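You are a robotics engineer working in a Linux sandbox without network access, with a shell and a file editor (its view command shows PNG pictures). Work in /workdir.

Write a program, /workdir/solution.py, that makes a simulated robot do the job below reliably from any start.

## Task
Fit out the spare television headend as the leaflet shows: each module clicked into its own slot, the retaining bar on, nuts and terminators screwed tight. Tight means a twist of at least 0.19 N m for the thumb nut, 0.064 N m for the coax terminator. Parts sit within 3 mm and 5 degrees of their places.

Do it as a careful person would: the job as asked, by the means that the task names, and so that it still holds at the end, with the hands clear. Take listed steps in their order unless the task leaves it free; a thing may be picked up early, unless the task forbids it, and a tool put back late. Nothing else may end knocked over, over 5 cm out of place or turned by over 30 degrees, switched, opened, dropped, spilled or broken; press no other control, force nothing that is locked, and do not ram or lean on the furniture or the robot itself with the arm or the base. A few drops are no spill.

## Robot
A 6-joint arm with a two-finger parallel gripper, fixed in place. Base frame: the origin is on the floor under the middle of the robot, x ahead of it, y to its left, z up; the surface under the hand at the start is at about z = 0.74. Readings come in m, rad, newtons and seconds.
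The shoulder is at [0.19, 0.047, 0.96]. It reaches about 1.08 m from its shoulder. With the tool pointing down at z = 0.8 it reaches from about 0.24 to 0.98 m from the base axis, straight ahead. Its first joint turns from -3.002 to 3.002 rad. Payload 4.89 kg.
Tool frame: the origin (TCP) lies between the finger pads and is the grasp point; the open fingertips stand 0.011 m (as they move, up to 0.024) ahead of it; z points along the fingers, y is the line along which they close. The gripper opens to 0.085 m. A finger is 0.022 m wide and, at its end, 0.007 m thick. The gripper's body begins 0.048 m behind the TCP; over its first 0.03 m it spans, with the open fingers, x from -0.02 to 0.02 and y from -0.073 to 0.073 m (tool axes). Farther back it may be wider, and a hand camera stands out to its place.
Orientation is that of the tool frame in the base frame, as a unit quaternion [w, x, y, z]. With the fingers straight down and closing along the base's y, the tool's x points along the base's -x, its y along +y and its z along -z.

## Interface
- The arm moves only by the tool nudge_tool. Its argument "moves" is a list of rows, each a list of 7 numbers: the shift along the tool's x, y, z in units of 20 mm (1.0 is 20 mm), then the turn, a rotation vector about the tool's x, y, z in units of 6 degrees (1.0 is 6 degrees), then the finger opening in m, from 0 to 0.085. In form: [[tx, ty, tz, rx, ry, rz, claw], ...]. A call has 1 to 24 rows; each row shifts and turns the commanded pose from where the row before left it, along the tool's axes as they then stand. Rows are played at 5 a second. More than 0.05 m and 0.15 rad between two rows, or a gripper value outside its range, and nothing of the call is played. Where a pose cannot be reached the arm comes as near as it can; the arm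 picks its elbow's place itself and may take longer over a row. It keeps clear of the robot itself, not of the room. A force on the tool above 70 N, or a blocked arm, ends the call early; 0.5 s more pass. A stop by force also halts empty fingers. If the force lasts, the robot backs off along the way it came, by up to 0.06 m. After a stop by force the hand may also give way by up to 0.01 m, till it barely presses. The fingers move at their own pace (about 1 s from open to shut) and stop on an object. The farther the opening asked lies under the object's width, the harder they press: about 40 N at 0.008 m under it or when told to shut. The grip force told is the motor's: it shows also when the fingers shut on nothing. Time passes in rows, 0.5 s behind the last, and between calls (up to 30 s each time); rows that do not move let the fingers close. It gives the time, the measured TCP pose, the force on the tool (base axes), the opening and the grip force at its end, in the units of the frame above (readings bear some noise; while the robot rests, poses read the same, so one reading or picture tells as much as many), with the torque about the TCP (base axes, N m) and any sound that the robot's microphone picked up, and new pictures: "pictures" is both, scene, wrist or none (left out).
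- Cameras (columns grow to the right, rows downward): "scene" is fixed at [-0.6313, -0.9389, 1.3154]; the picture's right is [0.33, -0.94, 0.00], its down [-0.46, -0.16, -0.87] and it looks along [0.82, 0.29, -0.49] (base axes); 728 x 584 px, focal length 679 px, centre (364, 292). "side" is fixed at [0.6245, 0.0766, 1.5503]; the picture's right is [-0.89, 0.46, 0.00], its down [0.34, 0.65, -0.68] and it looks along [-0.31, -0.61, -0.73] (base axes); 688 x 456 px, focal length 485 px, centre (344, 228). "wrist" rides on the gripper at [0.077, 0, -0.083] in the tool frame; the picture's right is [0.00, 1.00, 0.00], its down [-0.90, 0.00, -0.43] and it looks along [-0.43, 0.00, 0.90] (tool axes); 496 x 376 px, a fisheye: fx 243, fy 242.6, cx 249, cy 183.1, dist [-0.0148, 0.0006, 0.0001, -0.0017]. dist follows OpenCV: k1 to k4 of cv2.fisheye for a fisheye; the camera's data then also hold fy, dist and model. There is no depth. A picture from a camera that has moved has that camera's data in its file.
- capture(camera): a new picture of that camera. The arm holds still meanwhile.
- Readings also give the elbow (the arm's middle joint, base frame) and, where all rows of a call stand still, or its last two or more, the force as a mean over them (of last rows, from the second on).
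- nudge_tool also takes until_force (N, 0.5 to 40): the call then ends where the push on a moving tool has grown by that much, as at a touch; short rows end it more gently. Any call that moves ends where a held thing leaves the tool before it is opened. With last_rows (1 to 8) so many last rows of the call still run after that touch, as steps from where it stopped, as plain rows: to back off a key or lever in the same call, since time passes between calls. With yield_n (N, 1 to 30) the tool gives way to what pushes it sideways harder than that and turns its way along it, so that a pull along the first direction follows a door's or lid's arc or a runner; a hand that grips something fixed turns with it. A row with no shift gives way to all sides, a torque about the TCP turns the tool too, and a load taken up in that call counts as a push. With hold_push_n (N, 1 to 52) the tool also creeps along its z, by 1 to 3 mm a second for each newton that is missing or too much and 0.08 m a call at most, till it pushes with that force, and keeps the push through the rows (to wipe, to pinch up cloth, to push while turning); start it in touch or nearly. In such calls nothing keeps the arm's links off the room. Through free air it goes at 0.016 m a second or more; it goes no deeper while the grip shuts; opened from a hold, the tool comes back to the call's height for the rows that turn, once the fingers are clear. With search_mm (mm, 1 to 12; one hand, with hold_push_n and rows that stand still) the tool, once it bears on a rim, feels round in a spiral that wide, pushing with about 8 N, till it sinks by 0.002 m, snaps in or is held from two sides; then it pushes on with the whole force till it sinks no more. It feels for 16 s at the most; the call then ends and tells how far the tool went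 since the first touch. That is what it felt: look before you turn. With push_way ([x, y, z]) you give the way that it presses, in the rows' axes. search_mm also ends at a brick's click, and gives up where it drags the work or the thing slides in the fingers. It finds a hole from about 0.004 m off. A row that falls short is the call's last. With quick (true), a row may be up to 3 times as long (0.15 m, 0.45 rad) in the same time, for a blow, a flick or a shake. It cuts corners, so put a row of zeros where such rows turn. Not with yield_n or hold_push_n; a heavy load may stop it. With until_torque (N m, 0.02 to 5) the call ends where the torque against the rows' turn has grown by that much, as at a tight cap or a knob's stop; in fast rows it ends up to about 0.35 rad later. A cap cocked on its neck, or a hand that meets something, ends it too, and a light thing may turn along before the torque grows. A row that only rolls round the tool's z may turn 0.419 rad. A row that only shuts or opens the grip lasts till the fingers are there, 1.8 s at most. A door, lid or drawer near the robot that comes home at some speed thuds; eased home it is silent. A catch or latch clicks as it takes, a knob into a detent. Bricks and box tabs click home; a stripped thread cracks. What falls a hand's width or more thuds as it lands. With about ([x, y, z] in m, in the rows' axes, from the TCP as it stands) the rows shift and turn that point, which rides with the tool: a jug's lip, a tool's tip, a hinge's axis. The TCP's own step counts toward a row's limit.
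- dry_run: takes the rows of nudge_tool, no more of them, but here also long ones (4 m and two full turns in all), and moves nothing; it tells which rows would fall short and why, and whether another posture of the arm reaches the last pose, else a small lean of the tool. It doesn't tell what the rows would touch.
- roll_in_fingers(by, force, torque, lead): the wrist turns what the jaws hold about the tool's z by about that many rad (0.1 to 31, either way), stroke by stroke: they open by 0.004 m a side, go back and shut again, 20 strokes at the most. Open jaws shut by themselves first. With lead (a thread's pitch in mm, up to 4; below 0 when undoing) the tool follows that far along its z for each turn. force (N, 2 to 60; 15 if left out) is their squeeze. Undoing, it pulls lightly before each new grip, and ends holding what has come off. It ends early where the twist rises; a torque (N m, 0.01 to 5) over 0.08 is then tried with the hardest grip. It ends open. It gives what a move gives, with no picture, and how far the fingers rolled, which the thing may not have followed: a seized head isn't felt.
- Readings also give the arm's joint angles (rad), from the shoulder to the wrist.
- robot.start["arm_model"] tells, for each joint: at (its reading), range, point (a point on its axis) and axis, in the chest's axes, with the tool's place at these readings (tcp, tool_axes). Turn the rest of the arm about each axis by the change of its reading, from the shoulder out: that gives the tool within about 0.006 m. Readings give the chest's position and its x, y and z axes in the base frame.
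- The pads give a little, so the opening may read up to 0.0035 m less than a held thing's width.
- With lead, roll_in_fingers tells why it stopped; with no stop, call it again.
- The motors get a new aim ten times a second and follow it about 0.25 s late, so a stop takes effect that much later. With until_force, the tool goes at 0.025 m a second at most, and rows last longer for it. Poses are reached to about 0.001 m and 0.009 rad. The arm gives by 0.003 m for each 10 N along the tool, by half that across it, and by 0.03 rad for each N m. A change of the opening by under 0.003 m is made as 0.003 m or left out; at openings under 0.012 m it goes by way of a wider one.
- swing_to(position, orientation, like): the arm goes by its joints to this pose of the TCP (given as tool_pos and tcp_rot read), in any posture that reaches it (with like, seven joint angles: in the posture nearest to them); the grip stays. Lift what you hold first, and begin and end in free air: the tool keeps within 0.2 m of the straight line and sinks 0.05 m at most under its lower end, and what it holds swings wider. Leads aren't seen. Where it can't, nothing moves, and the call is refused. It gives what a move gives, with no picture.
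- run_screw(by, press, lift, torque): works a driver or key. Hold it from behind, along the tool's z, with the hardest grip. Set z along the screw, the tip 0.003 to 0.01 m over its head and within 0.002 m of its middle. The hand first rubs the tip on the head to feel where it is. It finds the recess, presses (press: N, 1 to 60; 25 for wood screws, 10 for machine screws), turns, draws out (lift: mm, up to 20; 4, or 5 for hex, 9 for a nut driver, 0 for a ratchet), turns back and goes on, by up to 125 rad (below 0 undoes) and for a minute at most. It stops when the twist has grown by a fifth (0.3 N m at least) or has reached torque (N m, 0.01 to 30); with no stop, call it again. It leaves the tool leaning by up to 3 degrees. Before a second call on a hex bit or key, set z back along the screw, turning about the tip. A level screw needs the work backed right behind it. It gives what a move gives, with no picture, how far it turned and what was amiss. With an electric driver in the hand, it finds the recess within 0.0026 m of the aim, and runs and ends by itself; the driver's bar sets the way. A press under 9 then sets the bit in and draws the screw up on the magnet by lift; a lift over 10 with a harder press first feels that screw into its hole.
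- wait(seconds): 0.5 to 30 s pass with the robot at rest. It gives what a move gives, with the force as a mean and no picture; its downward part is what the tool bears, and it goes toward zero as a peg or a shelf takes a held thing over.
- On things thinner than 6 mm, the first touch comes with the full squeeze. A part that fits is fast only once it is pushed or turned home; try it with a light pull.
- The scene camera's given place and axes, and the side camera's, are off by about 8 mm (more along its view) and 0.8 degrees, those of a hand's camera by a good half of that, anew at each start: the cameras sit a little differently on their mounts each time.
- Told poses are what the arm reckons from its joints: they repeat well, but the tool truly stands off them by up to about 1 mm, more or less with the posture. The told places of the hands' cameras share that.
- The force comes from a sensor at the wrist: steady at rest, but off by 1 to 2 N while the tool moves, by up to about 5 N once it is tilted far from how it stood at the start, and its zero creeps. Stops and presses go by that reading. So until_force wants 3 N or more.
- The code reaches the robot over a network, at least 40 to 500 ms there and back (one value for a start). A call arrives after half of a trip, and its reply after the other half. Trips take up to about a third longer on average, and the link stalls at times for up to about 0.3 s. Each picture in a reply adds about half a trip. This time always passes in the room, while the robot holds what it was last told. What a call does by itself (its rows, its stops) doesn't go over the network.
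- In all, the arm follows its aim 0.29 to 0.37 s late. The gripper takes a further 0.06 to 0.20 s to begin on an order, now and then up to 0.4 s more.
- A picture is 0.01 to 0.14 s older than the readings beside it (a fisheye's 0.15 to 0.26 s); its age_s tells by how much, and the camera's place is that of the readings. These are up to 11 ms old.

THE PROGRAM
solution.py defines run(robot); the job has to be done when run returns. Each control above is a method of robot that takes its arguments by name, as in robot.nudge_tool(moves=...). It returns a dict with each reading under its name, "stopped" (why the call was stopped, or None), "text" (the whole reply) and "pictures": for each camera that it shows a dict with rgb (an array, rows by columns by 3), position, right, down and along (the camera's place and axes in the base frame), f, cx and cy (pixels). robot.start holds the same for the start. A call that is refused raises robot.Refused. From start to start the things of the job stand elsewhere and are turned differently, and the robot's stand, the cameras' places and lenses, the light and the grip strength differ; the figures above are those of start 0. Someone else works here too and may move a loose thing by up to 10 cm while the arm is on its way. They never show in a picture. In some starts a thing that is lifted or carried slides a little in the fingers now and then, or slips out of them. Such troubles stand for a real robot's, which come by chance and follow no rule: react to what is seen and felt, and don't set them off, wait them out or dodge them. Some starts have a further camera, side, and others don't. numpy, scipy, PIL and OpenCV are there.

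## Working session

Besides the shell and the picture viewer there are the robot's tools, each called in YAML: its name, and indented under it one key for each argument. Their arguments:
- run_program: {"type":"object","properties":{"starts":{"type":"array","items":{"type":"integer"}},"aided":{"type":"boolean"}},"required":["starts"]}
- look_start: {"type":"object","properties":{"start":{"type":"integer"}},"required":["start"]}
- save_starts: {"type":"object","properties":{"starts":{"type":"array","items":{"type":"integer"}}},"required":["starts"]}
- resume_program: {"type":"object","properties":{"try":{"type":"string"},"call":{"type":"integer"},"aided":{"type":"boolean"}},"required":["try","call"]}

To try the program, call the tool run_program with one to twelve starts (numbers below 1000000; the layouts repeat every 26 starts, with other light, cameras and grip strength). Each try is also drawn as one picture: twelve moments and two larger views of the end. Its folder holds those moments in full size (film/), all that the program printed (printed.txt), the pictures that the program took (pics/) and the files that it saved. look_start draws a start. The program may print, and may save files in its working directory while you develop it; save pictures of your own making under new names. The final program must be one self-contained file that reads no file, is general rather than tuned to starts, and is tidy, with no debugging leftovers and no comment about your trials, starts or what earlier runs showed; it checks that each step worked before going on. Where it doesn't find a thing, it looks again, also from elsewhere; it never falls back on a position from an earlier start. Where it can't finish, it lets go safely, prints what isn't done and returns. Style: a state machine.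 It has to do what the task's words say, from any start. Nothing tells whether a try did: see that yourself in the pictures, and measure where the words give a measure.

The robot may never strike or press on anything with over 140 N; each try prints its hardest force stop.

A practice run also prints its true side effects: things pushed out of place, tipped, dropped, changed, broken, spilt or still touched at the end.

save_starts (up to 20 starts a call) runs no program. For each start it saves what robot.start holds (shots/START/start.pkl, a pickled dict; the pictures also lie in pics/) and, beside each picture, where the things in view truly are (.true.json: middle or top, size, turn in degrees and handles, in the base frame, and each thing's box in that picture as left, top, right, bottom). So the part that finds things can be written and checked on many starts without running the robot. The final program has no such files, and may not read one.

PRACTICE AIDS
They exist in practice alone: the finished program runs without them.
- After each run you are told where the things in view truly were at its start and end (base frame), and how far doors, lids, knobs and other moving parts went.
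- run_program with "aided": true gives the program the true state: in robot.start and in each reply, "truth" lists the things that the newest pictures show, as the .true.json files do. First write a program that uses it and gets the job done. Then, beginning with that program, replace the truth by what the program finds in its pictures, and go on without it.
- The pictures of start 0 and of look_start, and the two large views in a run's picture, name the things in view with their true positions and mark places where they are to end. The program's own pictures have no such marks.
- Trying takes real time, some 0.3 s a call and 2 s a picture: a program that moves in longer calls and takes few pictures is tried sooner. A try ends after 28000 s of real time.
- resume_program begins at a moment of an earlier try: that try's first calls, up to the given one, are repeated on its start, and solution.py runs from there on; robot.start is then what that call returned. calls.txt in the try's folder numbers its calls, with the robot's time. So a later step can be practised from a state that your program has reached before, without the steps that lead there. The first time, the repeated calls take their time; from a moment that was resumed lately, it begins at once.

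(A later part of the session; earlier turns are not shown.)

run_program:
  starts: [201,202,203,204,205,206,207,208,209,210,213,214]
  aided: false

```text
start 201: the program ran to its end; ended at 1985 s after 467 calls; force stops 0; side effects: none; picture: runs/039_start201/film.png
truly, at the start (base frame, m): retaining bar middle [0.36, -0.533, 0.747], turned -135.0 degrees; power module middle [0.214, -0.966, 0.763], turned -54.0 degrees; fan module middle [0.15, -0.581, 0.758], turned -132.0 degrees; channel card middle [0.681, -0.372, 0.799], turned -125.0 degrees; channel card middle [0.565, -0.345, 0.799], turned -125.0 degrees; channel card middle [0.708, -0.334, 0.799], turned -125.0 degrees; channel card middle [0.645, -0.233, 0.799], turned -125.0 degrees; channel card middle [0.654, -0.409, 0.799], turned -125.0 degrees; channel card middle [0.618, -0.27, 0.799], turned -125.0 degrees; blank filler middle [0.761, -0.441, 0.752], turned -127.0 degrees; thumb nut middle [0.419, -0.822, 0.748], turned -102.0 degrees; thumb nut middle [0.304, -0.512, 0.748], turned -113.0 degrees; coax terminator middle [0.124, -0.706, 0.747], turned 93.0 degrees; coax terminator middle [0.043, -0.926, 0.747], turned 51.0 degrees; headend chassis middle [0.439, -0.58, 0.799], turned -135.0 degrees
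truly, at the end (base frame, m): retaining bar middle [0.425, -0.53, 0.843], turned 45.0 degrees; power module middle [0.533, -0.482, 0.806], turned -135.0 degrees; fan module middle [0.374, -0.641, 0.806], turned -135.0 degrees; channel card middle [0.507, -0.508, 0.805], turned -135.0 degrees; channel card middle [0.489, -0.527, 0.805], turned -135.0 degrees; channel card middle [0.471, -0.545, 0.805], turned -135.0 degrees; channel card middle [0.452, -0.564, 0.805], turned -135.0 degrees; channel card middle [0.434, -0.582, 0.805], turned -135.0 degrees; channel card middle [0.415, -0.6, 0.805], turned -135.0 degrees; blank filler middle [0.397, -0.619, 0.809], turned -135.0 degrees; thumb nut middle [0.32, -0.636, 0.858], turned 173.0 degrees; thumb nut middle [0.531, -0.425, 0.858], turned -83.0 degrees; coax terminator middle [0.31, -0.686, 0.845], turned 81.0 degrees; coax terminator middle [0.34, -0.716, 0.845], turned 9.0 degrees; headend chassis middle [0.438, -0.58, 0.799], turned -135.0 degrees; module stand middle [0.278, -0.84, 0.758], turned -135.0 degrees
retaining bar: the hand could not get at it
retaining bar: it is not where it was
rear terminator: it slipped out of the fingers
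The headend is fitted out.

start 202: the program ran to its end; ended at 2185 s after 565 calls; force stops 0; side effects: none; picture: runs/039_start202/film.png
truly, at the start (base frame, m): retaining bar middle [0.584, -0.217, 0.747], turned -91.0 degrees; power module middle [0.809, -0.182, 0.763], turned 152.0 degrees; fan module middle [0.854, -0.329, 0.758], turned -109.0 degrees; channel card middle [0.804, 0.195, 0.799], turned -65.0 degrees; channel card middle [0.724, 0.107, 0.799], turned -65.0 degrees; channel card middle [0.784, 0.237, 0.799], turned -65.0 degrees; channel card middle [0.665, 0.231, 0.799], turned -65.0 degrees; channel card middle [0.823, 0.154, 0.799], turned -65.0 degrees; channel card middle [0.685, 0.19, 0.799], turned -65.0 degrees; blank filler middle [0.593, 0.292, 0.752], turned -15.0 degrees; thumb nut middle [0.914, -0.425, 0.748], turned 168.0 degrees; thumb nut middle [0.497, -0.262, 0.748], turned -108.0 degrees; coax terminator middle [0.468, -0.523, 0.747], turned 96.0 degrees; coax terminator middle [0.441, -0.144, 0.747], turned -170.0 degrees
truly, at the end (base frame, m): retaining bar middle [0.627, -0.124, 0.843], turned 90.0 degrees; power module middle [0.668, -0.014, 0.806], turned -90.0 degrees; fan module middle [0.668, -0.239, 0.806], turned -90.0 degrees; channel card middle [0.668, -0.051, 0.805], turned -90.0 degrees; channel card middle [0.668, -0.077, 0.805], turned -90.0 degrees; channel card middle [0.668, -0.103, 0.805], turned -90.0 degrees; channel card middle [0.668, -0.129, 0.805], turned -90.0 degrees; channel card middle [0.668, -0.155, 0.805], turned -90.0 degrees; channel card middle [0.668, -0.181, 0.805], turned -90.0 degrees; blank filler middle [0.668, -0.207, 0.809], turned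 -90.0 degrees; thumb nut middle [0.626, 0.025, 0.858], turned -32.0 degrees; thumb nut middle [0.626, -0.274, 0.858], turned 169.0 degrees; coax terminator middle [0.696, -0.316, 0.845], turned -17.0 degrees; coax terminator middle [0.654, -0.316, 0.845], turned 15.0 degrees; headend chassis middle [0.67, -0.15, 0.799], turned -90.0 degrees; module stand middle [0.74, -0.448, 0.758], turned -90.0 degrees
retaining bar: it slipped out of the fingers
left thumb nut: it slipped out of the fingers
front terminator: it slipped out of the fingers
The headend is fitted out.

start 203: the program ran to its end; ended at 1797 s after 423 calls; force stops 0; side effects: none; picture: runs/039_start203/film.png
truly, at the start (base frame, m): retaining bar middle [0.435, -0.374, 0.747], turned 51.0 degrees; power module middle [0.11, -0.647, 0.763], turned 139.0 degrees; fan module middle [0.198, -0.484, 0.758], turned -146.0 degrees; channel card middle [0.731, -0.436, 0.799], turned -134.0 degrees; channel card middle [0.62, -0.393, 0.799], turned -134.0 degrees; channel card middle [0.763, -0.402, 0.799], turned -134.0 degrees; channel card middle [0.715, -0.293, 0.799], turned -134.0 degrees; channel card middle [0.699, -0.469, 0.799], turned -134.0 degrees; channel card middle [0.683, -0.326, 0.799], turned -134.0 degrees; blank filler middle [0.744, -0.202, 0.752], turned -110.0 degrees; thumb nut middle [0.131, -0.791, 0.748], turned 115.0 degrees; thumb nut middle [0.435, -0.912, 0.748], turned 53.0 degrees; coax terminator middle [0.154, -0.74, 0.747], turned -30.0 degrees; coax terminator middle [0.018, -0.777, 0.747], turned 172.0 degrees; headend chassis middle [0.439, -0.58, 0.799], turned -135.0 degrees; card stand middle [0.708, -0.382, 0.758], turned -134.0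 degrees
truly, at the end (base frame, m): retaining bar middle [0.425, -0.53, 0.843], turned 45.0 degrees; power module middle [0.533, -0.482, 0.806], turned -135.0 degrees; fan module middle [0.374, -0.641, 0.806], turned -135.0 degrees; channel card middle [0.507, -0.508, 0.805], turned -135.0 degrees; channel card middle [0.489, -0.527, 0.805], turned -135.0 degrees; channel card middle [0.47, -0.545, 0.805], turned -135.0 degrees; channel card middle [0.452, -0.563, 0.805], turned -135.0 degrees; channel card middle [0.434, -0.582, 0.805], turned -135.0 degrees; channel card middle [0.415, -0.6, 0.805], turned -135.0 degrees; blank filler middle [0.397, -0.619, 0.809], turned -135.0 degrees; thumb nut middle [0.32, -0.636, 0.858], turned 71.0 degrees; thumb nut middle [0.531, -0.425, 0.858], turned -116.0 degrees; coax terminator middle [0.31, -0.686, 0.845], turned 116.0 degrees; coax terminator middle [0.339, -0.715, 0.845], turned 109.0 degrees; headend chassis middle [0.438, -0.579, 0.799], turned -135.0 degrees; module stand middle [0.278, -0.84, 0.758], turned -135.0 degrees
The headend is fitted out.

start 204: the program ran to its end; ended at 2087 s after 539 calls; force stops 0; side effects: none; picture: runs/039_start204/film.png
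truly, at the start (base frame, m): retaining bar middle [0.21, -0.506, 0.747], turned -136.0 degrees; power module middle [0.388, -0.891, 0.763], turned 48.0 degrees; fan module middle [0.162, -0.963, 0.758], turned -107.0 degrees; channel card middle [0.775, -0.414, 0.799], turned -105.0 degrees; channel card middle [0.657, -0.429, 0.799], turned -105.0 degrees; channel card middle [0.788, -0.37, 0.799], turned -105.0 degrees; channel card middle [0.694, -0.296, 0.799], turned -105.0 degrees; channel card middle [0.763, -0.458, 0.799], turned -105.0 degrees; channel card middle [0.682, -0.34, 0.799], turned -105.0 degrees; blank filler middle [0.521, -0.369, 0.758], turned 93.0 degrees; thumb nut middle [0.188, -0.694, 0.748], turned 28.0 degrees; thumb nut middle [0.457, -0.736, 0.748], turned -115.0 degrees; coax terminator middle [0.08, -0.659, 0.747], turned 44.0 degrees; coax terminator middle [0.172, -0.616, 0.747], turned -174.0 degrees; card stand middle [0.73, -0.378, 0.758], turned -105.0 degrees
truly, at the end (base frame, m): retaining bar middle [0.425, -0.531, 0.843], turned -135.0 degrees; power module middle [0.533, -0.482, 0.806], turned -135.0 degrees; fan module middle [0.374, -0.641, 0.806], turned -135.0 degrees; channel card middle [0.507, -0.509, 0.805], turned -135.0 degrees; channel card middle [0.489, -0.527, 0.805], turned -135.0 degrees; channel card middle [0.471, -0.545, 0.805], turned -135.0 degrees; channel card middle [0.452, -0.564, 0.805], turned -135.0 degrees; channel card middle [0.434, -0.582, 0.805], turned -135.0 degrees; channel card middle [0.415, -0.6, 0.805], turned -135.0 degrees; blank filler middle [0.397, -0.619, 0.809], turned -135.0 degrees; thumb nut middle [0.531, -0.425, 0.858], turned -28.0 degrees; thumb nut middle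 [0.32, -0.636, 0.858], turned 106.0 degrees; coax terminator middle [0.34, -0.716, 0.845], turned -82.0 degrees; coax terminator middle [0.31, -0.686, 0.845], turned 122.0 degrees; headend chassis middle [0.439, -0.58, 0.799], turned -135.0 degrees; module stand middle [0.278, -0.84, 0.758], turned -135.0 degrees
power module: it has swung in the fingers
yellow card: it slipped out of the fingers
blank filler: it slipped out of the fingers
left thumb nut: it slipped out of the fingers
front terminator: it has swung in the fingers
front terminator: it slipped out of the fingers
The headend is fitted out.

start 205: the program ran to its end; ended at 2419 s after 560 calls; force stops 0; side effects: none; picture: runs/039_start205/film.png
truly, at the start (base frame, m): retaining bar middle [0.305, -0.628, 0.747], turned -136.0 degrees; power module middle [0.122, -0.803, 0.763], turned -153.0 degrees; fan module middle [0.154, -1.012, 0.758], turned -78.0 degrees; channel card middle [0.744, -0.456, 0.799], turned -120.0 degrees; channel card middle [0.626, -0.441, 0.799], turned -120.0 degrees; channel card middle [0.767, -0.416, 0.799], turned -120.0 degrees; channel card middle [0.694, -0.321, 0.799], turned -120.0 degrees; channel card middle [0.721, -0.496, 0.799], turned -120.0 degrees; channel card middle [0.671, -0.361, 0.799], turned -120.0 degrees; blank filler middle [0.318, -0.537, 0.759], turned 146.0 degrees; thumb nut middle [0.494, -0.862, 0.748], turned 5.0 degrees; thumb nut middle [0.525, -0.726, 0.748], turned 108.0 degrees; coax terminator middle [0.224, -0.633, 0.747], turned 155.0 degrees; coax terminator middle [0.037, -0.86, 0.747], turned -138.0 degrees; headend chassis middle [0.438, -0.651, 0.799], turned -135.0 degrees
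truly, at the end (base frame, m): retaining bar middle [0.427, -0.602, 0.843], turned -135.0 degrees; power module middle [0.533, -0.553, 0.806], turned -135.0 degrees; fan module middle [0.374, -0.712, 0.806], turned -135.0 degrees; channel card middle [0.508, -0.58, 0.805], turned -135.0 degrees; channel card middle [0.489, -0.598, 0.805], turned -135.0 degrees; channel card middle [0.471, -0.616, 0.805], turned -135.0 degrees; channel card middle [0.452, -0.635, 0.805], turned -135.0 degrees; channel card middle [0.434, -0.653, 0.805], turned -135.0 degrees; channel card middle [0.415, -0.671, 0.805], turned -135.0 degrees; blank filler middle [0.397, -0.69, 0.809], turned -135.0 degrees; thumb nut middle [0.531, -0.496, 0.858], turned -88.0 degrees; thumb nut middle [0.32, -0.707, 0.858], turned -15.0 degrees; coax terminator middle [0.31, -0.756, 0.845], turned -130.0 degrees; coax terminator middle [0.339, -0.786, 0.845], turned 131.0 degrees; headend chassis middle [0.438, -0.651, 0.799], turned -135.0 degrees; module stand middle [0.278, -0.91, 0.758], turned -135.0 degrees
retaining bar: it slipped out of the fingers
retaining bar: it lay on its side
retaining bar: there is no clear way
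retaining bar: there is no clear way
retaining bar: there is no clear way
retaining bar: it slipped out of the fingers
right thumb nut: the fingers did not close on it
right thumb nut: it is not where it was
The headend is fitted out.

start 206: the program ran to its end; ended at 3042 s after 643 calls; force stops 0; side effects: none; picture: runs/039_start206/film.png
truly, at the start (base frame, m): retaining bar middle [0.451, -0.443, 0.747], turned -133.0 degrees; power module middle [0.138, -0.633, 0.763], turned -180.0 degrees; fan module middle [0.263, -0.982, 0.758], turned 85.0 degrees; channel card middle [0.853, -0.398, 0.799], turned -117.0 degrees; channel card middle [0.734, -0.39, 0.799], turned -117.0 degrees; channel card middle [0.873, -0.357, 0.799], turned -117.0 degrees; channel card middle [0.796, -0.267, 0.799], turned -117.0 degrees; channel card middle [0.832, -0.44, 0.799], turned -117.0 degrees; channel card middle [0.775, -0.308, 0.799], turned -117.0 degrees; blank filler middle [0.858, -0.199, 0.752], turned 118.0 degrees; thumb nut middle [0.262, -0.464, 0.748], turned 2.0 degrees; thumb nut middle [0.223, -0.784, 0.748], turned -101.0 degrees; coax terminator middle [0.252, -0.726, 0.747], turned -167.0 degrees; coax terminator middle [0.501, -0.749, 0.747], turned -12.0 degrees; headend chassis middle [0.509, -0.58, 0.799], turned -135.0 degrees
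truly, at the end (base frame, m): retaining bar middle [0.496, -0.53, 0.843], turned -135.0 degrees; power module middle [0.604, -0.482, 0.806], turned -135.0 degrees; fan module middle [0.445, -0.641, 0.806], turned -135.0 degrees; channel card middle [0.578, -0.509, 0.805], turned -135.0 degrees; channel card middle [0.56, -0.527, 0.805], turned -135.0 degrees; channel card middle [0.541, -0.545, 0.805], turned -135.0 degrees; channel card middle [0.523, -0.564, 0.805], turned -135.0 degrees; channel card middle [0.505, -0.582, 0.805], turned -135.0 degrees; channel card middle [0.486, -0.601, 0.805], turned -135.0 degrees; blank filler middle [0.468, -0.619, 0.809], turned -135.0 degrees; thumb nut middle [0.39, -0.636, 0.858], turned -101.0 degrees; thumb nut middle [0.602, -0.425, 0.858], turned 180.0 degrees; coax terminator middle [0.41, -0.715, 0.845], turned 141.0 degrees; coax terminator middle [0.235, -0.543, 0.75], turned -5.0 degrees; headend chassis middle [0.509, -0.58, 0.799], turned -135.0 degrees; module stand middle [0.348, -0.84, 0.758], turned -135.0 degrees
front terminator: the fingers did not close on it
front terminator: the fingers did not close on it
front terminator: the fingers did not close on it
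front terminator: the fingers did not close on it
front terminator: the fingers did not close on it
front terminator: the fingers did not close on it
front terminator: the fingers did not close on it
front terminator: the fingers did not close on it
front terminator: the fingers did not close on it
front terminator: the fingers did not close on it
front terminator: the fingers did not close on it
front terminator: it has swung in the fingers
front terminator: there is no clear way
front terminator: there is no clear way
front terminator: there is no clear way
front terminator: there is no clear way
front terminator: there is no clear way
front terminator: there is no clear way
Not done: front terminator

start 207: the program ran to its end; ended at 2029 s after 530 calls; force stops 0; side effects: none; picture: runs/039_start207/film.png
truly, at the start (base frame, m): retaining bar middle [0.589, -0.376, 0.747], turned 102.0 degrees; power module middle [0.941, -0.312, 0.763], turned 0.0 degrees; fan module middle [0.94, -0.186, 0.758], turned -156.0 degrees; channel card middle [0.874, 0.169, 0.799], turned -113.0 degrees; channel card middle [0.754, 0.17, 0.799], turned -113.0 degrees; channel card middle [0.892, 0.212, 0.799], turned -113.0 degrees; channel card middle [0.809, 0.297, 0.799], turned -113.0 degrees; channel card middle [0.855, 0.127, 0.799], turned -113.0 degrees; channel card middle [0.79, 0.255, 0.799], turned -113.0 degrees; blank filler middle [0.6, -0.014, 0.752], turned -76.0 degrees; thumb nut middle [0.669, -0.138, 0.748], turned 171.0 degrees; thumb nut middle [0.872, -0.597, 0.748], turned 101.0 degrees; coax terminator middle [0.717, -0.506, 0.747], turned 167.0 degrees; headend chassis middle [0.77, -0.15, 0.799], turned -90.0 degrees
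truly, at the end (base frame, m): retaining bar middle [0.726, -0.124, 0.843], turned 90.0 degrees; power module middle [0.768, -0.014, 0.806], turned -90.0 degrees; fan module middle [0.768, -0.239, 0.806], turned -90.0 degrees; channel card middle [0.768, -0.051, 0.805], turned -90.0 degrees; channel card middle [0.768, -0.077, 0.805], turned -90.0 degrees; channel card middle [0.768, -0.103, 0.805], turned -90.0 degrees; channel card middle [0.768, -0.129, 0.805], turned -90.0 degrees; channel card middle [0.768, -0.155, 0.805], turned -90.0 degrees; channel card middle [0.768, -0.181, 0.805], turned -90.0 degrees; blank filler middle [0.768, -0.207, 0.809], turned -90.0 degrees; thumb nut middle [0.726, 0.025, 0.858], turned 72.0 degrees; thumb nut middle [0.726, -0.274, 0.858], turned 0.0 degrees; coax terminator middle [0.796, -0.316, 0.845], turned -57.0 degrees; coax terminator middle [0.754, -0.316, 0.845], turned -174.0 degrees; headend chassis middle [0.77, -0.15, 0.799], turned -90.0 degrees; module stand middle [0.84, -0.448, 0.758], turned -90.0 degrees
front terminator: the fingers did not close on it
front terminator: it slipped out of the fingers
The headend is fitted out.

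start 208: the program ran to its end; ended at 1952 s after 506 calls; force stops 0; side effects: none; picture: runs/039_start208/film.png
truly, at the start (base frame, m): retaining bar middle [0.315, -0.905, 0.747], turned 55.0 degrees; power module middle [0.368, -0.724, 0.763], turned 132.0 degrees; fan module middle [-0.075, -0.927, 0.758], turned 84.0 degrees; channel card middle [0.62, -0.392, 0.799], turned -120.0 degrees; channel card middle [0.501, -0.377, 0.799], turned -120.0 degrees; channel card middle [0.642, -0.352, 0.799], turned -120.0 degrees; channel card middle [0.57, -0.257, 0.799], turned -120.0 degrees; channel card middle [0.597, -0.432, 0.799], turned -120.0 degrees; channel card middle [0.547, -0.297, 0.799], turned -120.0 degrees; blank filler middle [0.306, -0.443, 0.752], turned 125.0 degrees; thumb nut middle [0.032, -0.697, 0.748], turned -93.0 degrees; thumb nut middle [0.087, -0.821, 0.748], turned 84.0 degrees; coax terminator middle [0.02, -0.869, 0.747], turned -56.0 degrees; coax terminator middle [0.05, -0.611, 0.747], turned -128.0 degrees; headend chassis middle [0.332, -0.615, 0.799], turned -135.0 degrees; card stand middle [0.585, -0.345, 0.758], turned -120.0 degrees
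truly, at the end (base frame, m): retaining bar middle [0.319, -0.566, 0.843], turned 45.0 degrees; power module middle [0.427, -0.518, 0.806], turned -135.0 degrees; fan module middle [0.268, -0.677, 0.806], turned -135.0 degrees; channel card middle [0.401, -0.544, 0.805], turned -135.0 degrees; channel card middle [0.383, -0.562, 0.805], turned -135.0 degrees; channel card middle [0.364, -0.581, 0.805], turned -135.0 degrees; channel card middle [0.346, -0.599, 0.805], turned -135.0 degrees; channel card middle [0.328, -0.617, 0.805], turned -135.0 degrees; channel card middle [0.309, -0.636, 0.805], turned -135.0 degrees; blank filler middle [0.291, -0.654, 0.809], turned -135.0 degrees; thumb nut middle [0.213, -0.672, 0.858], turned -145.0 degrees; thumb nut middle [0.425, -0.46, 0.858], turned 0.0 degrees; coax terminator middle [0.233, -0.751, 0.845], turned 134.0 degrees; coax terminator middle [0.203, -0.721, 0.845], turned 65.0 degrees; headend chassis middle [0.332, -0.615, 0.799], turned -135.0 degrees; module stand middle [0.171, -0.875, 0.758], turned -135.0 degrees
blue card: it slipped out of the fingers
right thumb nut: the fingers did not close on it
right thumb nut: it is not where it was
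The headend is fitted out.

start 209: the program ran to its end; ended at 2040 s after 484 calls; force stops 0; side effects: none; picture: runs/039_start209/film.png
truly, at the start (base frame, m): retaining bar middle [0.299, -0.402, 0.747], turned 19.0 degrees; power module middle [0.337, -0.849, 0.763], turned 51.0 degrees; fan module middle [0.026, -0.868, 0.758], turned -68.0 degrees; channel card middle [0.606, -0.336, 0.799], turned -130.0 degrees; channel card middle [0.493, -0.3, 0.799], turned -130.0 degrees; channel card middle [0.636, -0.301, 0.799], turned -130.0 degrees; channel card middle [0.582, -0.195, 0.799], turned -130.0 degrees; channel card middle [0.577, -0.371, 0.799], turned -130.0 degrees; channel card middle [0.552, -0.23, 0.799], turned -130.0 degrees; blank filler middle [0.438, -0.206, 0.752], turned 139.0 degrees; thumb nut middle [0.065, -0.706, 0.748], turned -140.0 degrees; thumb nut middle [0.43, -0.703, 0.748], turned 132.0 degrees; coax terminator middle [0.125, -0.763, 0.747], turned -34.0 degrees; coax terminator middle [0.176, -0.58, 0.747], turned -21.0 degrees; card stand middle [0.581, -0.284, 0.758], turned -130.0 degrees
truly, at the end (base frame, m): retaining bar middle [0.355, -0.53, 0.843], turned 45.0 degrees; power module middle [0.462, -0.482, 0.806], turned -135.0 degrees; fan module middle [0.303, -0.641, 0.806], turned -135.0 degrees; channel card middle [0.436, -0.508, 0.805], turned -135.0 degrees; channel card middle [0.418, -0.527, 0.805], turned -135.0 degrees; channel card middle [0.4, -0.545, 0.805], turned -135.0 degrees; channel card middle [0.381, -0.564, 0.805], turned -135.0 degrees; channel card middle [0.363, -0.582, 0.805], turned -135.0 degrees; channel card middle [0.345, -0.601, 0.805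], turned -135.0 degrees; blank filler middle [0.326, -0.619, 0.809], turned -135.0 degrees; thumb nut middle [0.249, -0.636, 0.858], turned 177.0 degrees; thumb nut middle [0.46, -0.425, 0.858], turned 90.0 degrees; coax terminator middle [0.269, -0.716, 0.845], turned -140.0 degrees; coax terminator middle [0.239, -0.686, 0.845], turned -62.0 degrees; headend chassis middle [0.368, -0.58, 0.799], turned -135.0 degrees; module stand middle [0.206, -0.839, 0.758], turned -135.0 degrees
front terminator: it slipped out of the fingers
front terminator: it is not where it was
The headend is fitted out.

start 210: the program ran to its end; ended at 1896 s after 479 calls; force stops 0; side effects: none; picture: runs/039_start210/film.png
truly, at the start (base frame, m): retaining bar middle [0.557, -0.7, 0.747], turned 54.0 degrees; power module middle [0.157, -0.663, 0.763], turned 43.0 degrees; fan module middle [0.01, -0.761, 0.758], turned 34.0 degrees; channel card middle [0.686, -0.478, 0.799], turned -136.0 degrees; channel card middle [0.577, -0.431, 0.799], turned -136.0 degrees; channel card middle [0.719, -0.446, 0.799], turned -136.0 degrees; channel card middle [0.676, -0.335, 0.799], turned -136.0 degrees; channel card middle [0.653, -0.51, 0.799], turned -136.0 degrees; channel card middle [0.643, -0.367, 0.799], turned -136.0 degrees; blank filler middle [0.746, -0.264, 0.752], turned -110.0 degrees; thumb nut middle [0.509, -0.861, 0.748], turned 135.0 degrees; thumb nut middle [0.245, -0.61, 0.748], turned -174.0 degrees; coax terminator middle [0.093, -0.92, 0.747], turned -163.0 degrees; coax terminator middle [0.35, -0.91, 0.747], turned -109.0 degrees; headend chassis middle [0.403, -0.615, 0.799], turned -135.0 degrees
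truly, at the end (base frame, m): retaining bar middle [0.39, -0.566, 0.843], turned 45.0 degrees; power module middle [0.498, -0.517, 0.806], turned -135.0 degrees; fan module middle [0.339, -0.677, 0.806], turned -135.0 degrees; channel card middle [0.472, -0.544, 0.805], turned -135.0 degrees; channel card middle [0.454, -0.562, 0.805], turned -135.0 degrees; channel card middle [0.435, -0.58, 0.805], turned -135.0 degrees; channel card middle [0.417, -0.599, 0.805], turned -135.0 degrees; channel card middle [0.398, -0.617, 0.805], turned -135.0 degrees; channel card middle [0.38, -0.636, 0.805], turned -135.0 degrees; blank filler middle [0.362, -0.654, 0.809], turned -135.0 degrees; thumb nut middle [0.284, -0.672, 0.858], turned 69.0 degrees; thumb nut middle [0.496, -0.46, 0.858], turned 105.0 degrees; coax terminator middle [0.304, -0.751, 0.845], turned -130.0 degrees; coax terminator middle [0.274, -0.721, 0.845], turned 103.0 degrees; headend chassis middle [0.403, -0.615, 0.799], turned -135.0 degrees; module stand middle [0.242, -0.875, 0.758], turned -135.0 degrees
The headend is fitted out.

start 213: the program ran to its end; ended at 1905 s after 500 calls; force stops 0; side effects: none; picture: runs/039_start213/film.png
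truly, at the start (base frame, m): retaining bar middle [0.528, -0.127, 0.747], turned 107.0 degrees; power module middle [0.662, -0.525, 0.763], turned -26.0 degrees; fan module middle [0.775, -0.705, 0.758], turned -154.0 degrees; channel card middle [0.779, 0.172, 0.799], turned -66.0 degrees; channel card middle [0.697, 0.086, 0.799], turned -66.0 degrees; channel card middle [0.76, 0.214, 0.799], turned -66.0 degrees; channel card middle [0.641, 0.212, 0.799], turned -66.0 degrees; channel card middle [0.797, 0.13, 0.799], turned -66.0 degrees; channel card middle [0.66, 0.17, 0.799], turned -66.0 degrees; blank filler middle [0.834, -0.104, 0.752], turned 36.0 degrees; thumb nut middle [0.554, -0.512, 0.748], turned 39.0 degrees; thumb nut middle [0.598, -0.64, 0.748], turned 100.0 degrees; coax terminator middle [0.652, -0.716, 0.747], turned 91.0 degrees; coax terminator middle [0.606, -0.362, 0.747], turned 142.0 degrees; card stand middle [0.721, 0.172, 0.758], turned -66.0 degrees; headend chassis middle [0.72, -0.2, 0.799], turned -90.0 degrees
truly, at the end (base frame, m): retaining bar middle [0.676, -0.174, 0.843], turned 90.0 degrees; power module middle [0.718, -0.064, 0.806], turned -90.0 degrees; fan module middle [0.718, -0.289, 0.806], turned -90.0 degrees; channel card middle [0.718, -0.101, 0.805], turned -90.0 degrees; channel card middle [0.718, -0.127, 0.805], turned -90.0 degrees; channel card middle [0.718, -0.153, 0.805], turned -90.0 degrees; channel card middle [0.718, -0.179, 0.805], turned -90.0 degrees; channel card middle [0.718, -0.205, 0.805], turned -90.0 degrees; channel card middle [0.718, -0.231, 0.805], turned -90.0 degrees; blank filler middle [0.718, -0.257, 0.809], turned -90.0 degrees; thumb nut middle [0.676, -0.025,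 0.858], turned -46.0 degrees; thumb nut middle [0.676, -0.324, 0.858], turned 41.0 degrees; coax terminator middle [0.746, -0.366, 0.845], turned -75.0 degrees; coax terminator middle [0.704, -0.366, 0.845], turned -119.0 degrees; headend chassis middle [0.72, -0.2, 0.799], turned -90.0 degrees; module stand middle [0.79, -0.497, 0.758], turned -90.0 degrees
left thumb nut: it slipped out of the fingers
rear terminator: it slipped out of the fingers
The headend is fitted out.

start 214: the program ran to its end; ended at 2155 s after 487 calls; force stops 0; side effects: none; picture: runs/039_start214/film.png
truly, at the start (base frame, m): retaining bar middle [0.258, -0.436, 0.747], turned -147.0 degrees; power module middle [-0.051, -0.955, 0.763], turned 88.0 degrees; fan module middle [0.491, -0.762, 0.758], turned 12.0 degrees; channel card middle [0.67, -0.507, 0.799], turned -144.0 degrees; channel card middle [0.568, -0.445, 0.799], turned -144.0 degrees; channel card middle [0.707, -0.48, 0.799], turned -144.0 degrees; channel card middle [0.68, -0.364, 0.799], turned -144.0 degrees; channel card middle [0.633, -0.534, 0.799], turned -144.0 degrees; channel card middle [0.643, -0.391, 0.799], turned -144.0 degrees; blank filler middle [0.637, -0.636, 0.752], turned 125.0 degrees; thumb nut middle [0.053, -0.643, 0.748], turned -61.0 degrees; thumb nut middle [0.094, -0.848, 0.748], turned -129.0 degrees; coax terminator middle [0.151, -0.661, 0.747], turned 86.0 degrees; coax terminator middle [-0.001, -0.712, 0.747], turned 140.0 degrees; card stand middle [0.657, -0.451, 0.758], turned -144.0 degrees
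truly, at the end (base frame, m): retaining bar middle [0.355, -0.601, 0.843], turned -135.0 degrees; power module middle [0.463, -0.553, 0.806], turned -135.0 degrees; fan module middle [0.303, -0.712, 0.806], turned -135.0 degrees; channel card middle [0.437, -0.579, 0.805], turned -135.0 degrees; channel card middle [0.418, -0.598, 0.805], turned -135.0 degrees; channel card middle [0.4, -0.616, 0.805], turned -135.0 degrees; channel card middle [0.381, -0.634, 0.805], turned -135.0 degrees; channel card middle [0.363, -0.653, 0.805], turned -135.0 degrees; channel card middle [0.345, -0.671, 0.805], turned -135.0 degrees; blank filler middle [0.326, -0.69, 0.809], turned -135.0 degrees; thumb nut middle [0.249, -0.707, 0.858], turned -118.0 degrees; thumb nut middle [0.46, -0.496, 0.858], turned -171.0 degrees; coax terminator middle [0.239, -0.757, 0.845], turned -92.0 degrees; coax terminator middle [0.269, -0.786, 0.845], turned 42.0 degrees; headend chassis middle [0.368, -0.65, 0.799], turned -135.0 degrees; module stand middle [0.207, -0.91, 0.758], turned -135.0 degrees
retaining bar: it slipped out of the fingers
rear terminator: it slipped out of the fingers
The headend is fitted out.
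```

```bash
cd /workdir && cmp solution.py /tmp/final_038.py && echo same && ls runs/039_start206/pics | wc -l && ls runs/039_start206/pics | tail -150 | grep png | tr '\n' ' ' | cut -c1-2500; grep -n roll runs/039_start206/calls.txt; tail -3 runs/039_start206/calls.txt
```

```text
same
362
428_wrist.png 430_wrist.png 434_wrist.png 442_wrist.png 443_wrist.png 445_wrist.png 447_wrist.png 450_wrist.png 459_wrist.png 460_wrist.png 462_wrist.png 464_wrist.png 467_wrist.png 476_wrist.png 477_wrist.png 479_wrist.png 481_wrist.png 485_wrist.png 493_wrist.png 494_wrist.png 496_wrist.png 499_wrist.png 502_wrist.png 510_wrist.png 511_wrist.png 513_wrist.png 515_wrist.png 520_wrist.png 528_wrist.png 529_wrist.png 530_wrist.png 532_wrist.png 535_wrist.png 543_wrist.png 544_wrist.png 545_wrist.png 548_wrist.png 551_wrist.png 559_wrist.png 560_wrist.png 561_wrist.png 563_wrist.png 567_wrist.png 576_wrist.png 577_wrist.png 578_wrist.png 580_wrist.png 583_wrist.png 591_wrist.png 592_wrist.png 594_wrist.png 596_wrist.png 601_wrist.png 607_wrist.png 614_wrist.png 615_wrist.png 616_wrist.png 618_wrist.png 621_wrist.png 627_wrist.png 635_wrist.png 636_wrist.png 639_wrist.png 644_wrist.png 663_wrist.png 664_wrist.png 666_wrist.png 668_wrist.png 672_wrist.png 678_wrist.png 686_wrist.png 687_wrist.png 690_wrist.png 695_wrist.png 696_wrist.png 
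313:313 1104.3 s roll_in_fingers
315:315 1157.3 s roll_in_fingers
317:317 1218.4 s roll_in_fingers
341:341 1332.2 s roll_in_fingers
343:343 1385.5 s roll_in_fingers
345:345 1447.8 s roll_in_fingers
638:638 2978.6 s roll_in_fingers
640:640 3035.8 s roll_in_fingers
641 3037.3 s nudge_tool
642 3039.4 s nudge_tool
643 3042.3 s nudge_tool
```

View /workdir/runs/039_start206/film.png

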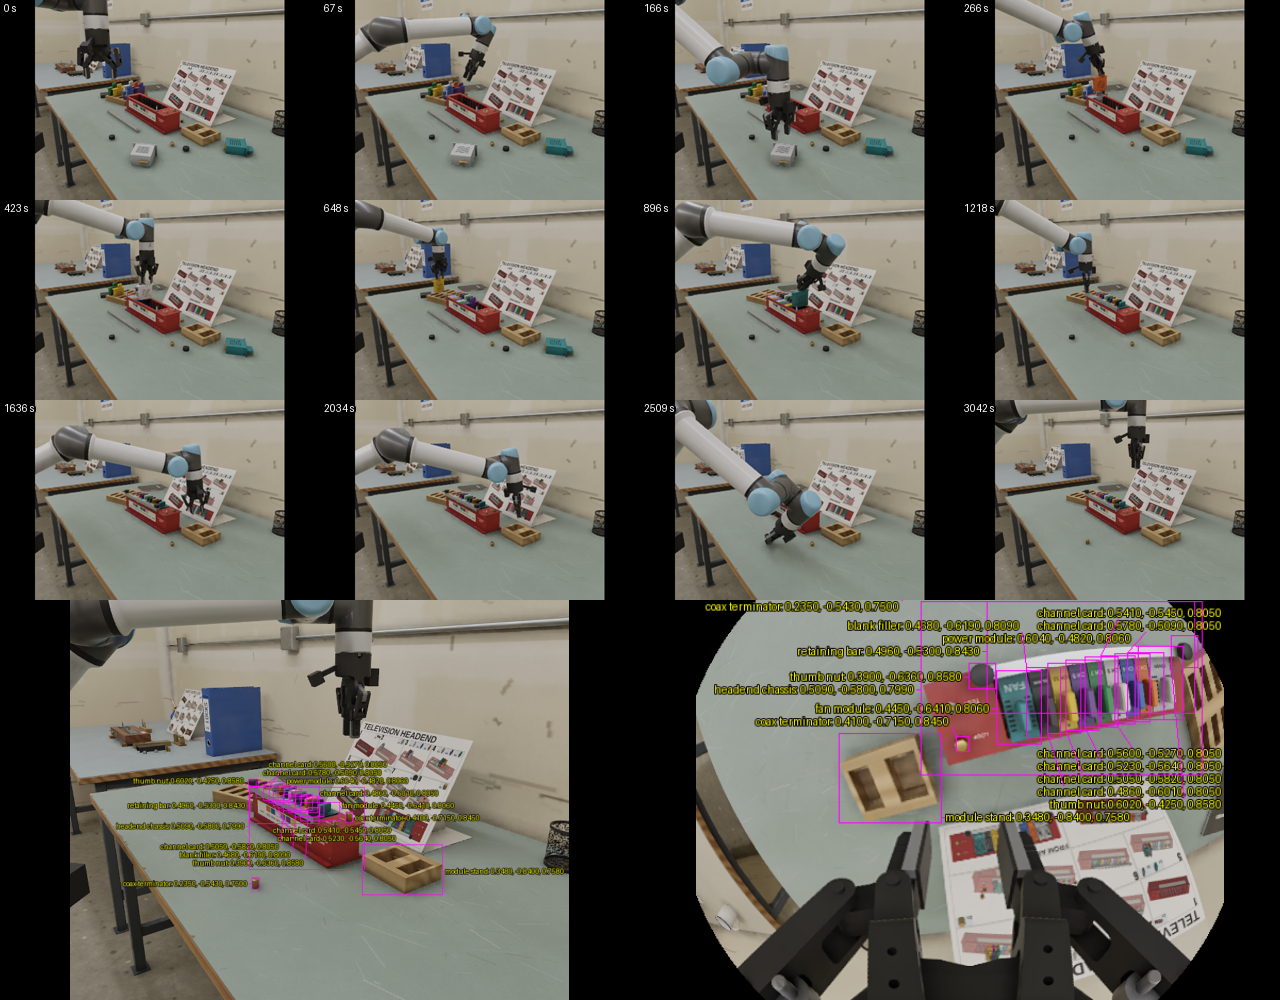

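```bash
cd /workdir && ls runs/039_start206/pics | grep png | tr '\n' ' ' | sed 's/_wrist.png//g' | cut -c380-900; python - <<'EOF'
import cv2,numpy as np,glob,json,os
P='/workdir/runs/039_start206/pics/'
n=sorted(int(os.path.basename(f)[:3]) for f in glob.glob(P+'*_wrist.png'))
sel=[k for k in n if k>=375]
print(sel)
def sheet(ks,name):
    ims=[]
    for k in ks:
        im=cv2.imread(P+f'{k:03d}_wrist.png')[40:330,100:400].copy()
        cv2.putText(im,str(k),(4,16),0,0.6,(0,255,255),2); ims.append(im)
    while len(ims)%5: ims.append(ims[0]*0)
    cv2.imwrite(name,np.vstack([np.hstack(ims[i:i+5]) for i in range(0,len(ims),5)]))
sheet(sel[:20],'/tmp/s206a.png')
sheet([k for k in sel if k>=576][:20],'/tmp/s206b.png')
EOF
```

```text
374 377 382 384 403 404 405 406 407 408 409 411 413 418 426 427 428 430 434 442 443 445 447 450 459 460 462 464 467 476 477 479 481 485 493 494 496 499 502 510 511 513 515 520 528 529 530 532 535 543 544 545 548 551 559 560 561 563 567 576 577 578 580 583 591 592 594 596 601 607 614 615 616 618 621 627 635 636 639 644 663 664 666 668 672 678 686 687 690 695 696 
[377, 382, 384, 403, 404, 405, 406, 407, 408, 409, 411, 413, 418, 426, 427, 428, 430, 434, 442, 443, 445, 447, 450, 459, 460, 462, 464, 467, 476, 477, 479, 481, 485, 493, 494, 496, 499, 502, 510, 511, 513, 515, 520, 528, 529, 530, 532, 535, 543, 544, 545, 548, 551, 559, 560, 561, 563, 567, 576, 577, 578, 580, 583, 591, 592, 594, 596, 601, 607, 614, 615, 616, 618, 621, 627, 635, 636, 639, 644, 663, 664, 666, 668, 672, 678, 686, 687, 690, 695, 696]
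```

View /tmp/s206a.png

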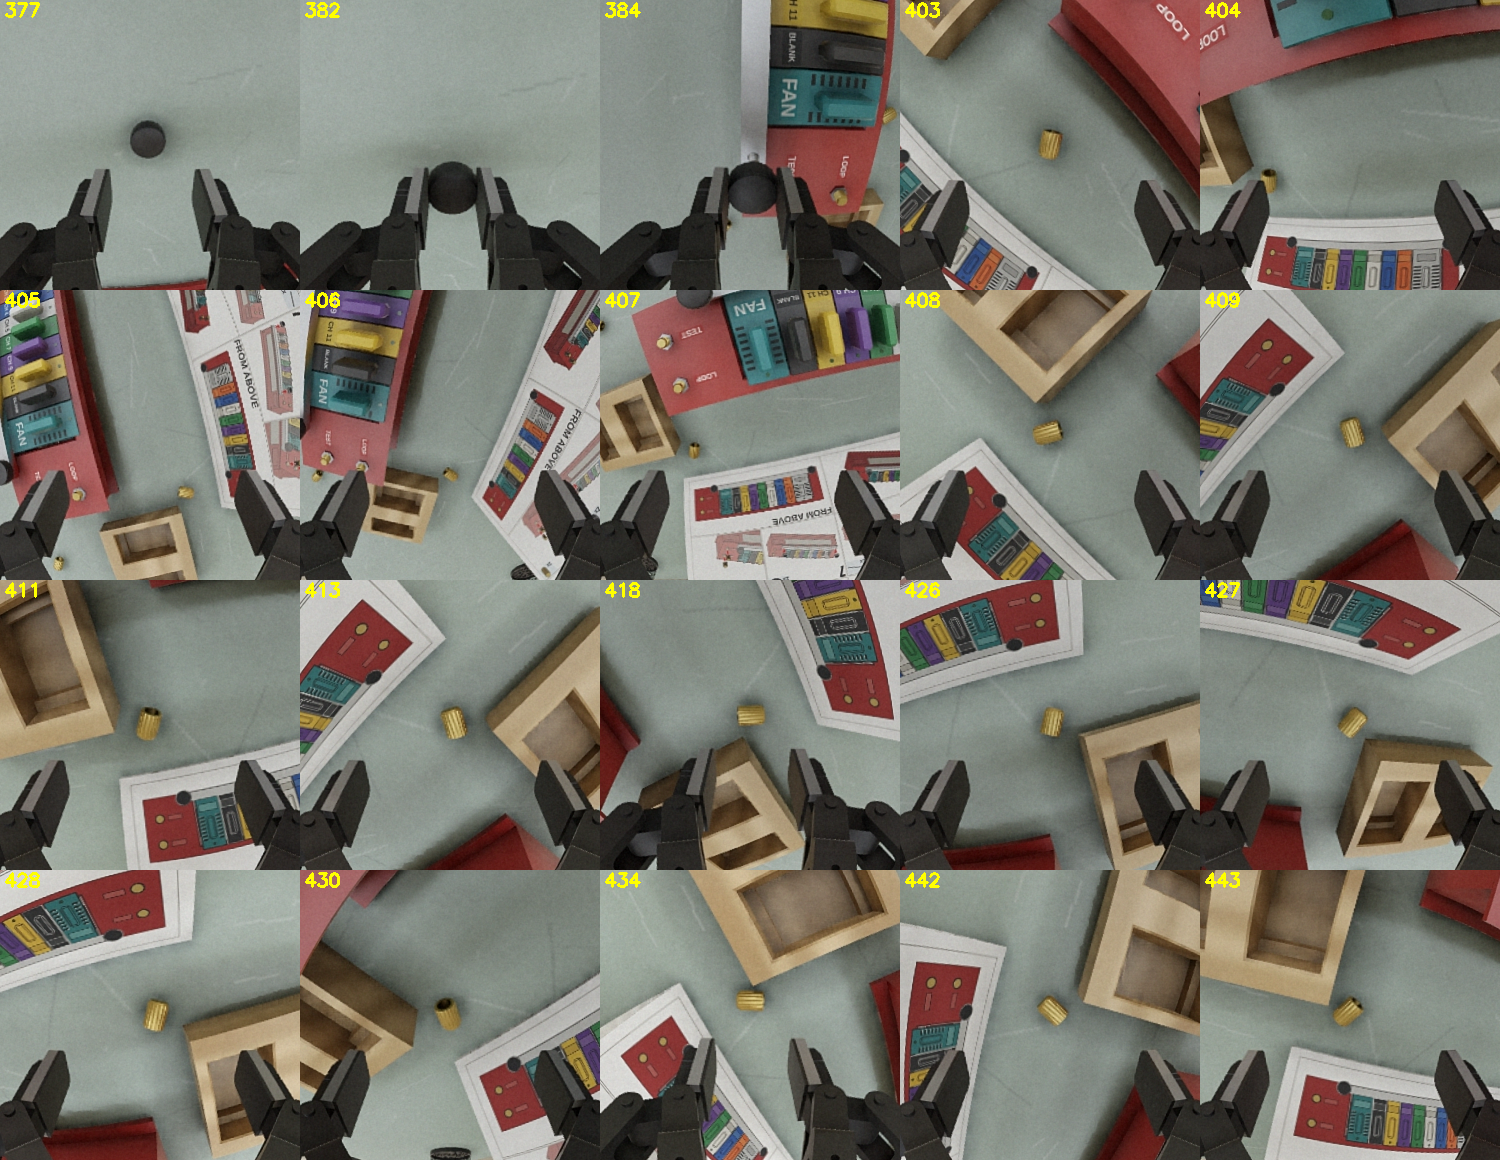

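```bash
cd /workdir && cat src/h_plan.py | sed -n 1,260p
```

```text
from f4_scene import *  # BUILD-DROP

# --------------------------------------------------------------------------------------------
# Choosing holds
# --------------------------------------------------------------------------------------------
STAND_OFF = 0.06  # the hand comes to a part, and leaves it, along this much of its own axis
LIFT = 0.025  # a part leaves the table, and comes to it, straight up and down over this height
LET_GO = 0.012  # a module may be let go this far above its seat

TIGHT_SPOT = list(itertools.product((0, 2, 4), (0, -8, 8, -15, 15)))  # mm and degrees by which a hold may be raised and cocked there

Hold = collections.namedtuple("Hold", "cost tool cock")  # the closing fingers turn the part by `cock`, in the tool's frame
Move = collections.namedtuple("Move", "grasp tool cock lift target to_seat")


def load_of(part, T):
    """The part's surface as balls, for its pose in any frame."""
    points = apply(T, part.kind.skin)
    return np.column_stack([points, np.zeros(len(points))])


class Place:
    """A pose in which a part is picked up or put down; it leaves or comes from `rise` above."""

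    def __init__(self, part, space, T, rise, leeway=((0, 0),)):
        self.kind, self.failed = part.kind, part.failed
        self.space, self.pose, self.rise, self.leeway = space, T, rise, leeway
        self.hold = functools.cache(self.best_hold)

    def best_hold(self, grasp):
        kin, tips, reachable = self.space.kin, shift(z=finger_reach(grasp.width)), []
        for (higher, angle), T in itertools.product(self.leeway, self.pose @ self.kind.turns @ grasp.tool):
            cock = tips @ rot_x(angle * DEG) @ inv(tips)
            T = shift(z=higher * MM) @ T @ cock
            q = kin.solve(T) if T[2, 2] < -0.2 else None
            if q is not None:
                posture = 0.4 * (1 + T[2, 2]) + 0.6 * ramp(q[2], 0.6, 0.15) + 0.15 * ramp(abs(q[5]), 0.5, 3)
                failures = sum(np.all(np.less(gap(T, tried), (0.02, 8 * DEG))) for tried in self.failed)
                reachable.append(Hold(posture + 0.12 * higher + 0.03 * abs(angle) + 0.6 * failures, T, cock))
        best = Hold(np.inf, None, None)
        for hold in sorted(reachable, key=lambda hold: hold.cost):
            if hold.cost < best.cost:
                best = min(best, hold._replace(cost=hold.cost + self.crowding(hold.tool, grasp)), key=lambda hold: hold.cost)
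        return best

    def crowding(self, T, grasp):
        """The cost of having little room around a tool pose; infinite if the hand cannot come, grip and leave."""
        stations = [(T, grasp.gape), (T, grasp.width), (shift(z=self.rise) @ T, grasp.width)]
        stations += [(T @ shift(z=-back), grasp.gape) for back in (0.02, 0.04, STAND_OFF)]
        qs = [self.space.kin.solve(S) for S, _ in stations]
        if any(q is None for q in qs) or np.ptp(qs, axis=0).max() > 1.2:
            return np.inf
        least = FAR
        for (S, opening), q in zip(stations, qs):
            least = min(least, self.space.room(S, opening, q=q))
            if least < 0:
                return np.inf
        return 0.5 * ramp(least, 0.006, 0)


class Planner:
    """Finds the next move of a part: to its seat if one hold will do, else to a free spot on the table."""

    def __init__(self, scene, kinematics, part):
        self.scene, self.part, self.kind = scene, part, part.kind
        self.space = scene.space(kinematics, part)
        slack = LET_GO * part.is_module
        self.seat = Place(part, self.space, shift(z=slack) @ scene.seat(part), part.hover - slack)
        self.onward = functools.cache(self.best_onward)
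        self.pick = functools.cache(self.best_pick)

    def stops(self):
        """Places on bare table, well within reach, where the part may rest; for a cap or the bar also right by where it lies."""
        scene, part, kind = self.scene, self.part, self.kind
        points, bare = scene.floor[::4, ::4].reshape(-1, 3), scene.bare[::4, ::4].ravel()
        reach = np.linalg.norm((points - self.space.kin.base)[:, :2], axis=1)
        room = np.min([bare] + [shape.distance(apply(inv(T), points + 0.01 * UP)) for shape, T in scene.placed(part)], axis=0)
        worth = np.minimum(room, 0.15) - 0.5 * np.maximum(abs(reach - 0.55) - 0.1, 0) - 0.1 * np.linalg.norm(points - self.seat.pose[:3, 3], axis=1)
        worth[room < kind.girth / 2 + 0.03] = -np.inf

        def free(poses):
            return [Place(part, self.space, T, LIFT) for T in poses if self.space.solids.room(load_of(part, T)) > 0.025]

        def rests_at(point):
            poses = np.array([shift(*point[:2], scene.table) @ turn @ rest for rest in kind.rests for turn in [np.eye(4), *SPINS]])
            return free(poses[kind.unlike(poses, np.zeros(len(poses)), len(poses), MM)])

        stops = []
        while len(stops) < 12 * (1 + len(kind.rests)) and worth.max() > -np.inf:
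            point = points[worth.argmax()]
            worth[np.linalg.norm(points - point, axis=1) < 0.15] = -np.inf
            stops += rests_at(point)
        if kind.round and part.pose is not None and bare[np.linalg.norm(points - part.centre, axis=1).argmin()] > 0.04:
            stops += rests_at(part.centre)
        if part is scene.bar and part.pose is not None:
            aside = points[(room > 0.04) & (np.linalg.norm(points - part.centre, axis=1) < 0.2)][::3]
            stops += free(shift(*point) @ rot_z(yaw_of(part.pose)) @ kind.rests[0] for point in aside)
        return stops

    def best_onward(self, grasp, stops_left):
        """The cost to the end for the part held in a grasp, and the place where it goes next."""
        if stops_left == 0:
            return self.seat.hold(grasp).cost if grasp.final else np.inf, self.seat
        options = [(self.pick(stop, stops_left - 1)[0] + stop.hold(grasp).cost + self.sweep(stop), stop)
                   for stop in self.stops if self.pick(stop, stops_left - 1)[0] < np.inf]
        return min(options, key=lambda option: option[0], default=(np.inf, None))

    def sweep(self, stop):
        """The cost of the way to a stop: a long part may hit something if it sags, and a round one roll away if it falls."""
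        weight = 1.5 if self.kind.round else 8 * self.part.shape.radius
        return 0 if self.part.pose is None else weight * gap(self.part.pose, stop.pose)[0]

    def best_pick(self, place, stops_left):
        """The cost to the end for the part lying in a place, and the grasp to take it in."""
        best = np.inf, None
        for grasp in self.kind.grasps:
            if grasp.cost < best[0] and (grasp.final or stops_left) and place.hold(grasp).cost < np.inf:
                cost = grasp.cost + place.hold(grasp).cost + self.onward(grasp, stops_left)[0]
                best = min(best, (cost, grasp), key=lambda option: option[0])
        return best

    def lift_off(self):
        """How far the part has to rise to be clear of what it stands in or leans on."""
        rises = np.arange(2 * LIFT if self.part.is_module and self.part.pose[2, 2] > 0.9 else LIFT, 0.13, 0.005)
        return next((r for r in rises if self.space.room_of(load_of(self.part, shift(z=r - 0.008) @ self.part.pose)) > 0.003), rises[-1])

    def move(self, grasp, hold, lift, held, place):
        """The target is the part's pose: in the chassis's frame for its seat, else in the base frame."""
        target, to_seat = place.hold(grasp).tool @ held, place is self.seat
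        return Move(grasp, hold.tool, hold.cock, lift, self.part.seat @ inv(place.pose) @ target if to_seat else target, to_seat)

    def from_rest(self):
        """The first move of a part that lies or stands somewhere; if need be, with less room than usual."""
        part, lift, tight = self.part, self.lift_off(), copy.copy(self.space)
        tight.doubt = -MM
        sources = Place(part, self.space, part.pose, lift), Place(part, tight, part.pose, lift, TIGHT_SPOT)
        for source, stops in itertools.product(sources, range(3)):
            cost, grasp = self.pick(source, stops)
            if cost < 2.5 + 2.5 * stops + (source is sources[1]):
                note(f"  plan cost {cost:.2f} stops {stops} grasp {self.kind.grasps.index(grasp)} w{grasp.width * 1e3:.0f} lift {lift:.3f}" + " TIGHT" * (source is sources[1]))  # BUILD-DROP
                hold = source.hold(grasp)
                return self.move(grasp, hold, lift, hold.cock @ inv(hold.tool) @ part.pose, self.onward(grasp, stops)[1])
        return None

    def drag(self):
        """A pose of the shut fingers on top of the part, and a way to draw it to where it can be gripped; None if there is none."""
        part, space = self.part, self.space
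        top = np.r_[part.centre[:2], apply(part.pose, part.shape.corners)[:, 2].max()]
        outward, ring = unit((top - space.kin.base) * (1, 1, 0)), [turn[:3, 0] for turn in [np.eye(4), *SPINS]]
        tools = [frame(top, across, slant(-outward, lean)) @ shift(z=-finger_reach(0)) for lean in (0, 20, 40, 55, 65) for across in ring]
        tools = [shift(z=top[2] - apply(T, Hand.at(0).shape.corners)[:, 2].min()) @ T for T in tools]
        rooms = {(far, k): space.solids.room(load_of(part, shift(*(far * ring[k])) @ part.pose)) for far in (0, 0.015, 0.03, 0.045, 0.06) for k in range(12)}
        options = []
        for far, k in itertools.product((0.03, 0.06), range(12)):
            if all(room > min(rooms[0, k], 0.004) - MM for (at, way), room in rooms.items() if way == k and at <= far):
                end = Place(part, space, shift(*(far * ring[k])) @ part.pose, LIFT)
                options.append((sum(np.exp(-grasp.cost - end.hold(grasp).cost) for grasp in self.kind.grasps) + rooms[far, k], far * ring[k]))
        return self.first_clear((T, way) for _, way in sorted(options, key=lambda option: -option[0]) for T in tools)

    def tip(self):
        """The same for the bar: drawn across by the very rim of its top, it rolls on to its next face."""
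        along, top = self.part.pose[:3, 0], self.part.centre + BAR_HEIGHT / 2 * MM * UP
        ways = [side * np.cross(UP, along) for side in (-1, 1)]
        return self.first_clear((frame(top + x * along + 0.0145 * way, turn * along, -UP) @ shift(z=-finger_reach(0)), 0.016 * way)
                                for x in (0, -0.05, 0.05, -0.1, 0.1) for way in ways for turn in (-1, 1))

    def first_clear(self, strokes):
        for T, way in strokes:
            if all(self.space.room(shift(*(share * way + rise * UP)) @ T, 0) > 0 for share in (0, 0.5, 1) for rise in (0, 0.04)):
                return T, way
        return None

    def from_hand(self, grasp, held, set_down):
        """The same for a part that is in the fingers already; with `set_down` it goes to the table in any case.

        If the hand cannot lay it flat as it hangs, it is set on an edge, and swings flat between the pads.
        """
        pads = shift(z=finger_reach(grasp.width) - 0.01)
        for swing in (0, 15, -15, 30, -30, 45, -45, 60, -60):
            trial = copy.copy(grasp)
            trial.tool = inv(pads @ rot_y(swing * DEG) @ inv(pads) @ held)
            trial.final = grasp.final and self.kind.fit_for_seat(held)
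            for stops in range(set_down or swing != 0, 3):
                cost, place = self.onward(trial, stops)
                if cost < np.inf:
                    note(f"  from hand cost {cost:.2f} stops {stops} swing {swing}")  # BUILD-DROP
                    return self.move(trial, Hold(0, None, None), 0, held, place)
        return None
```

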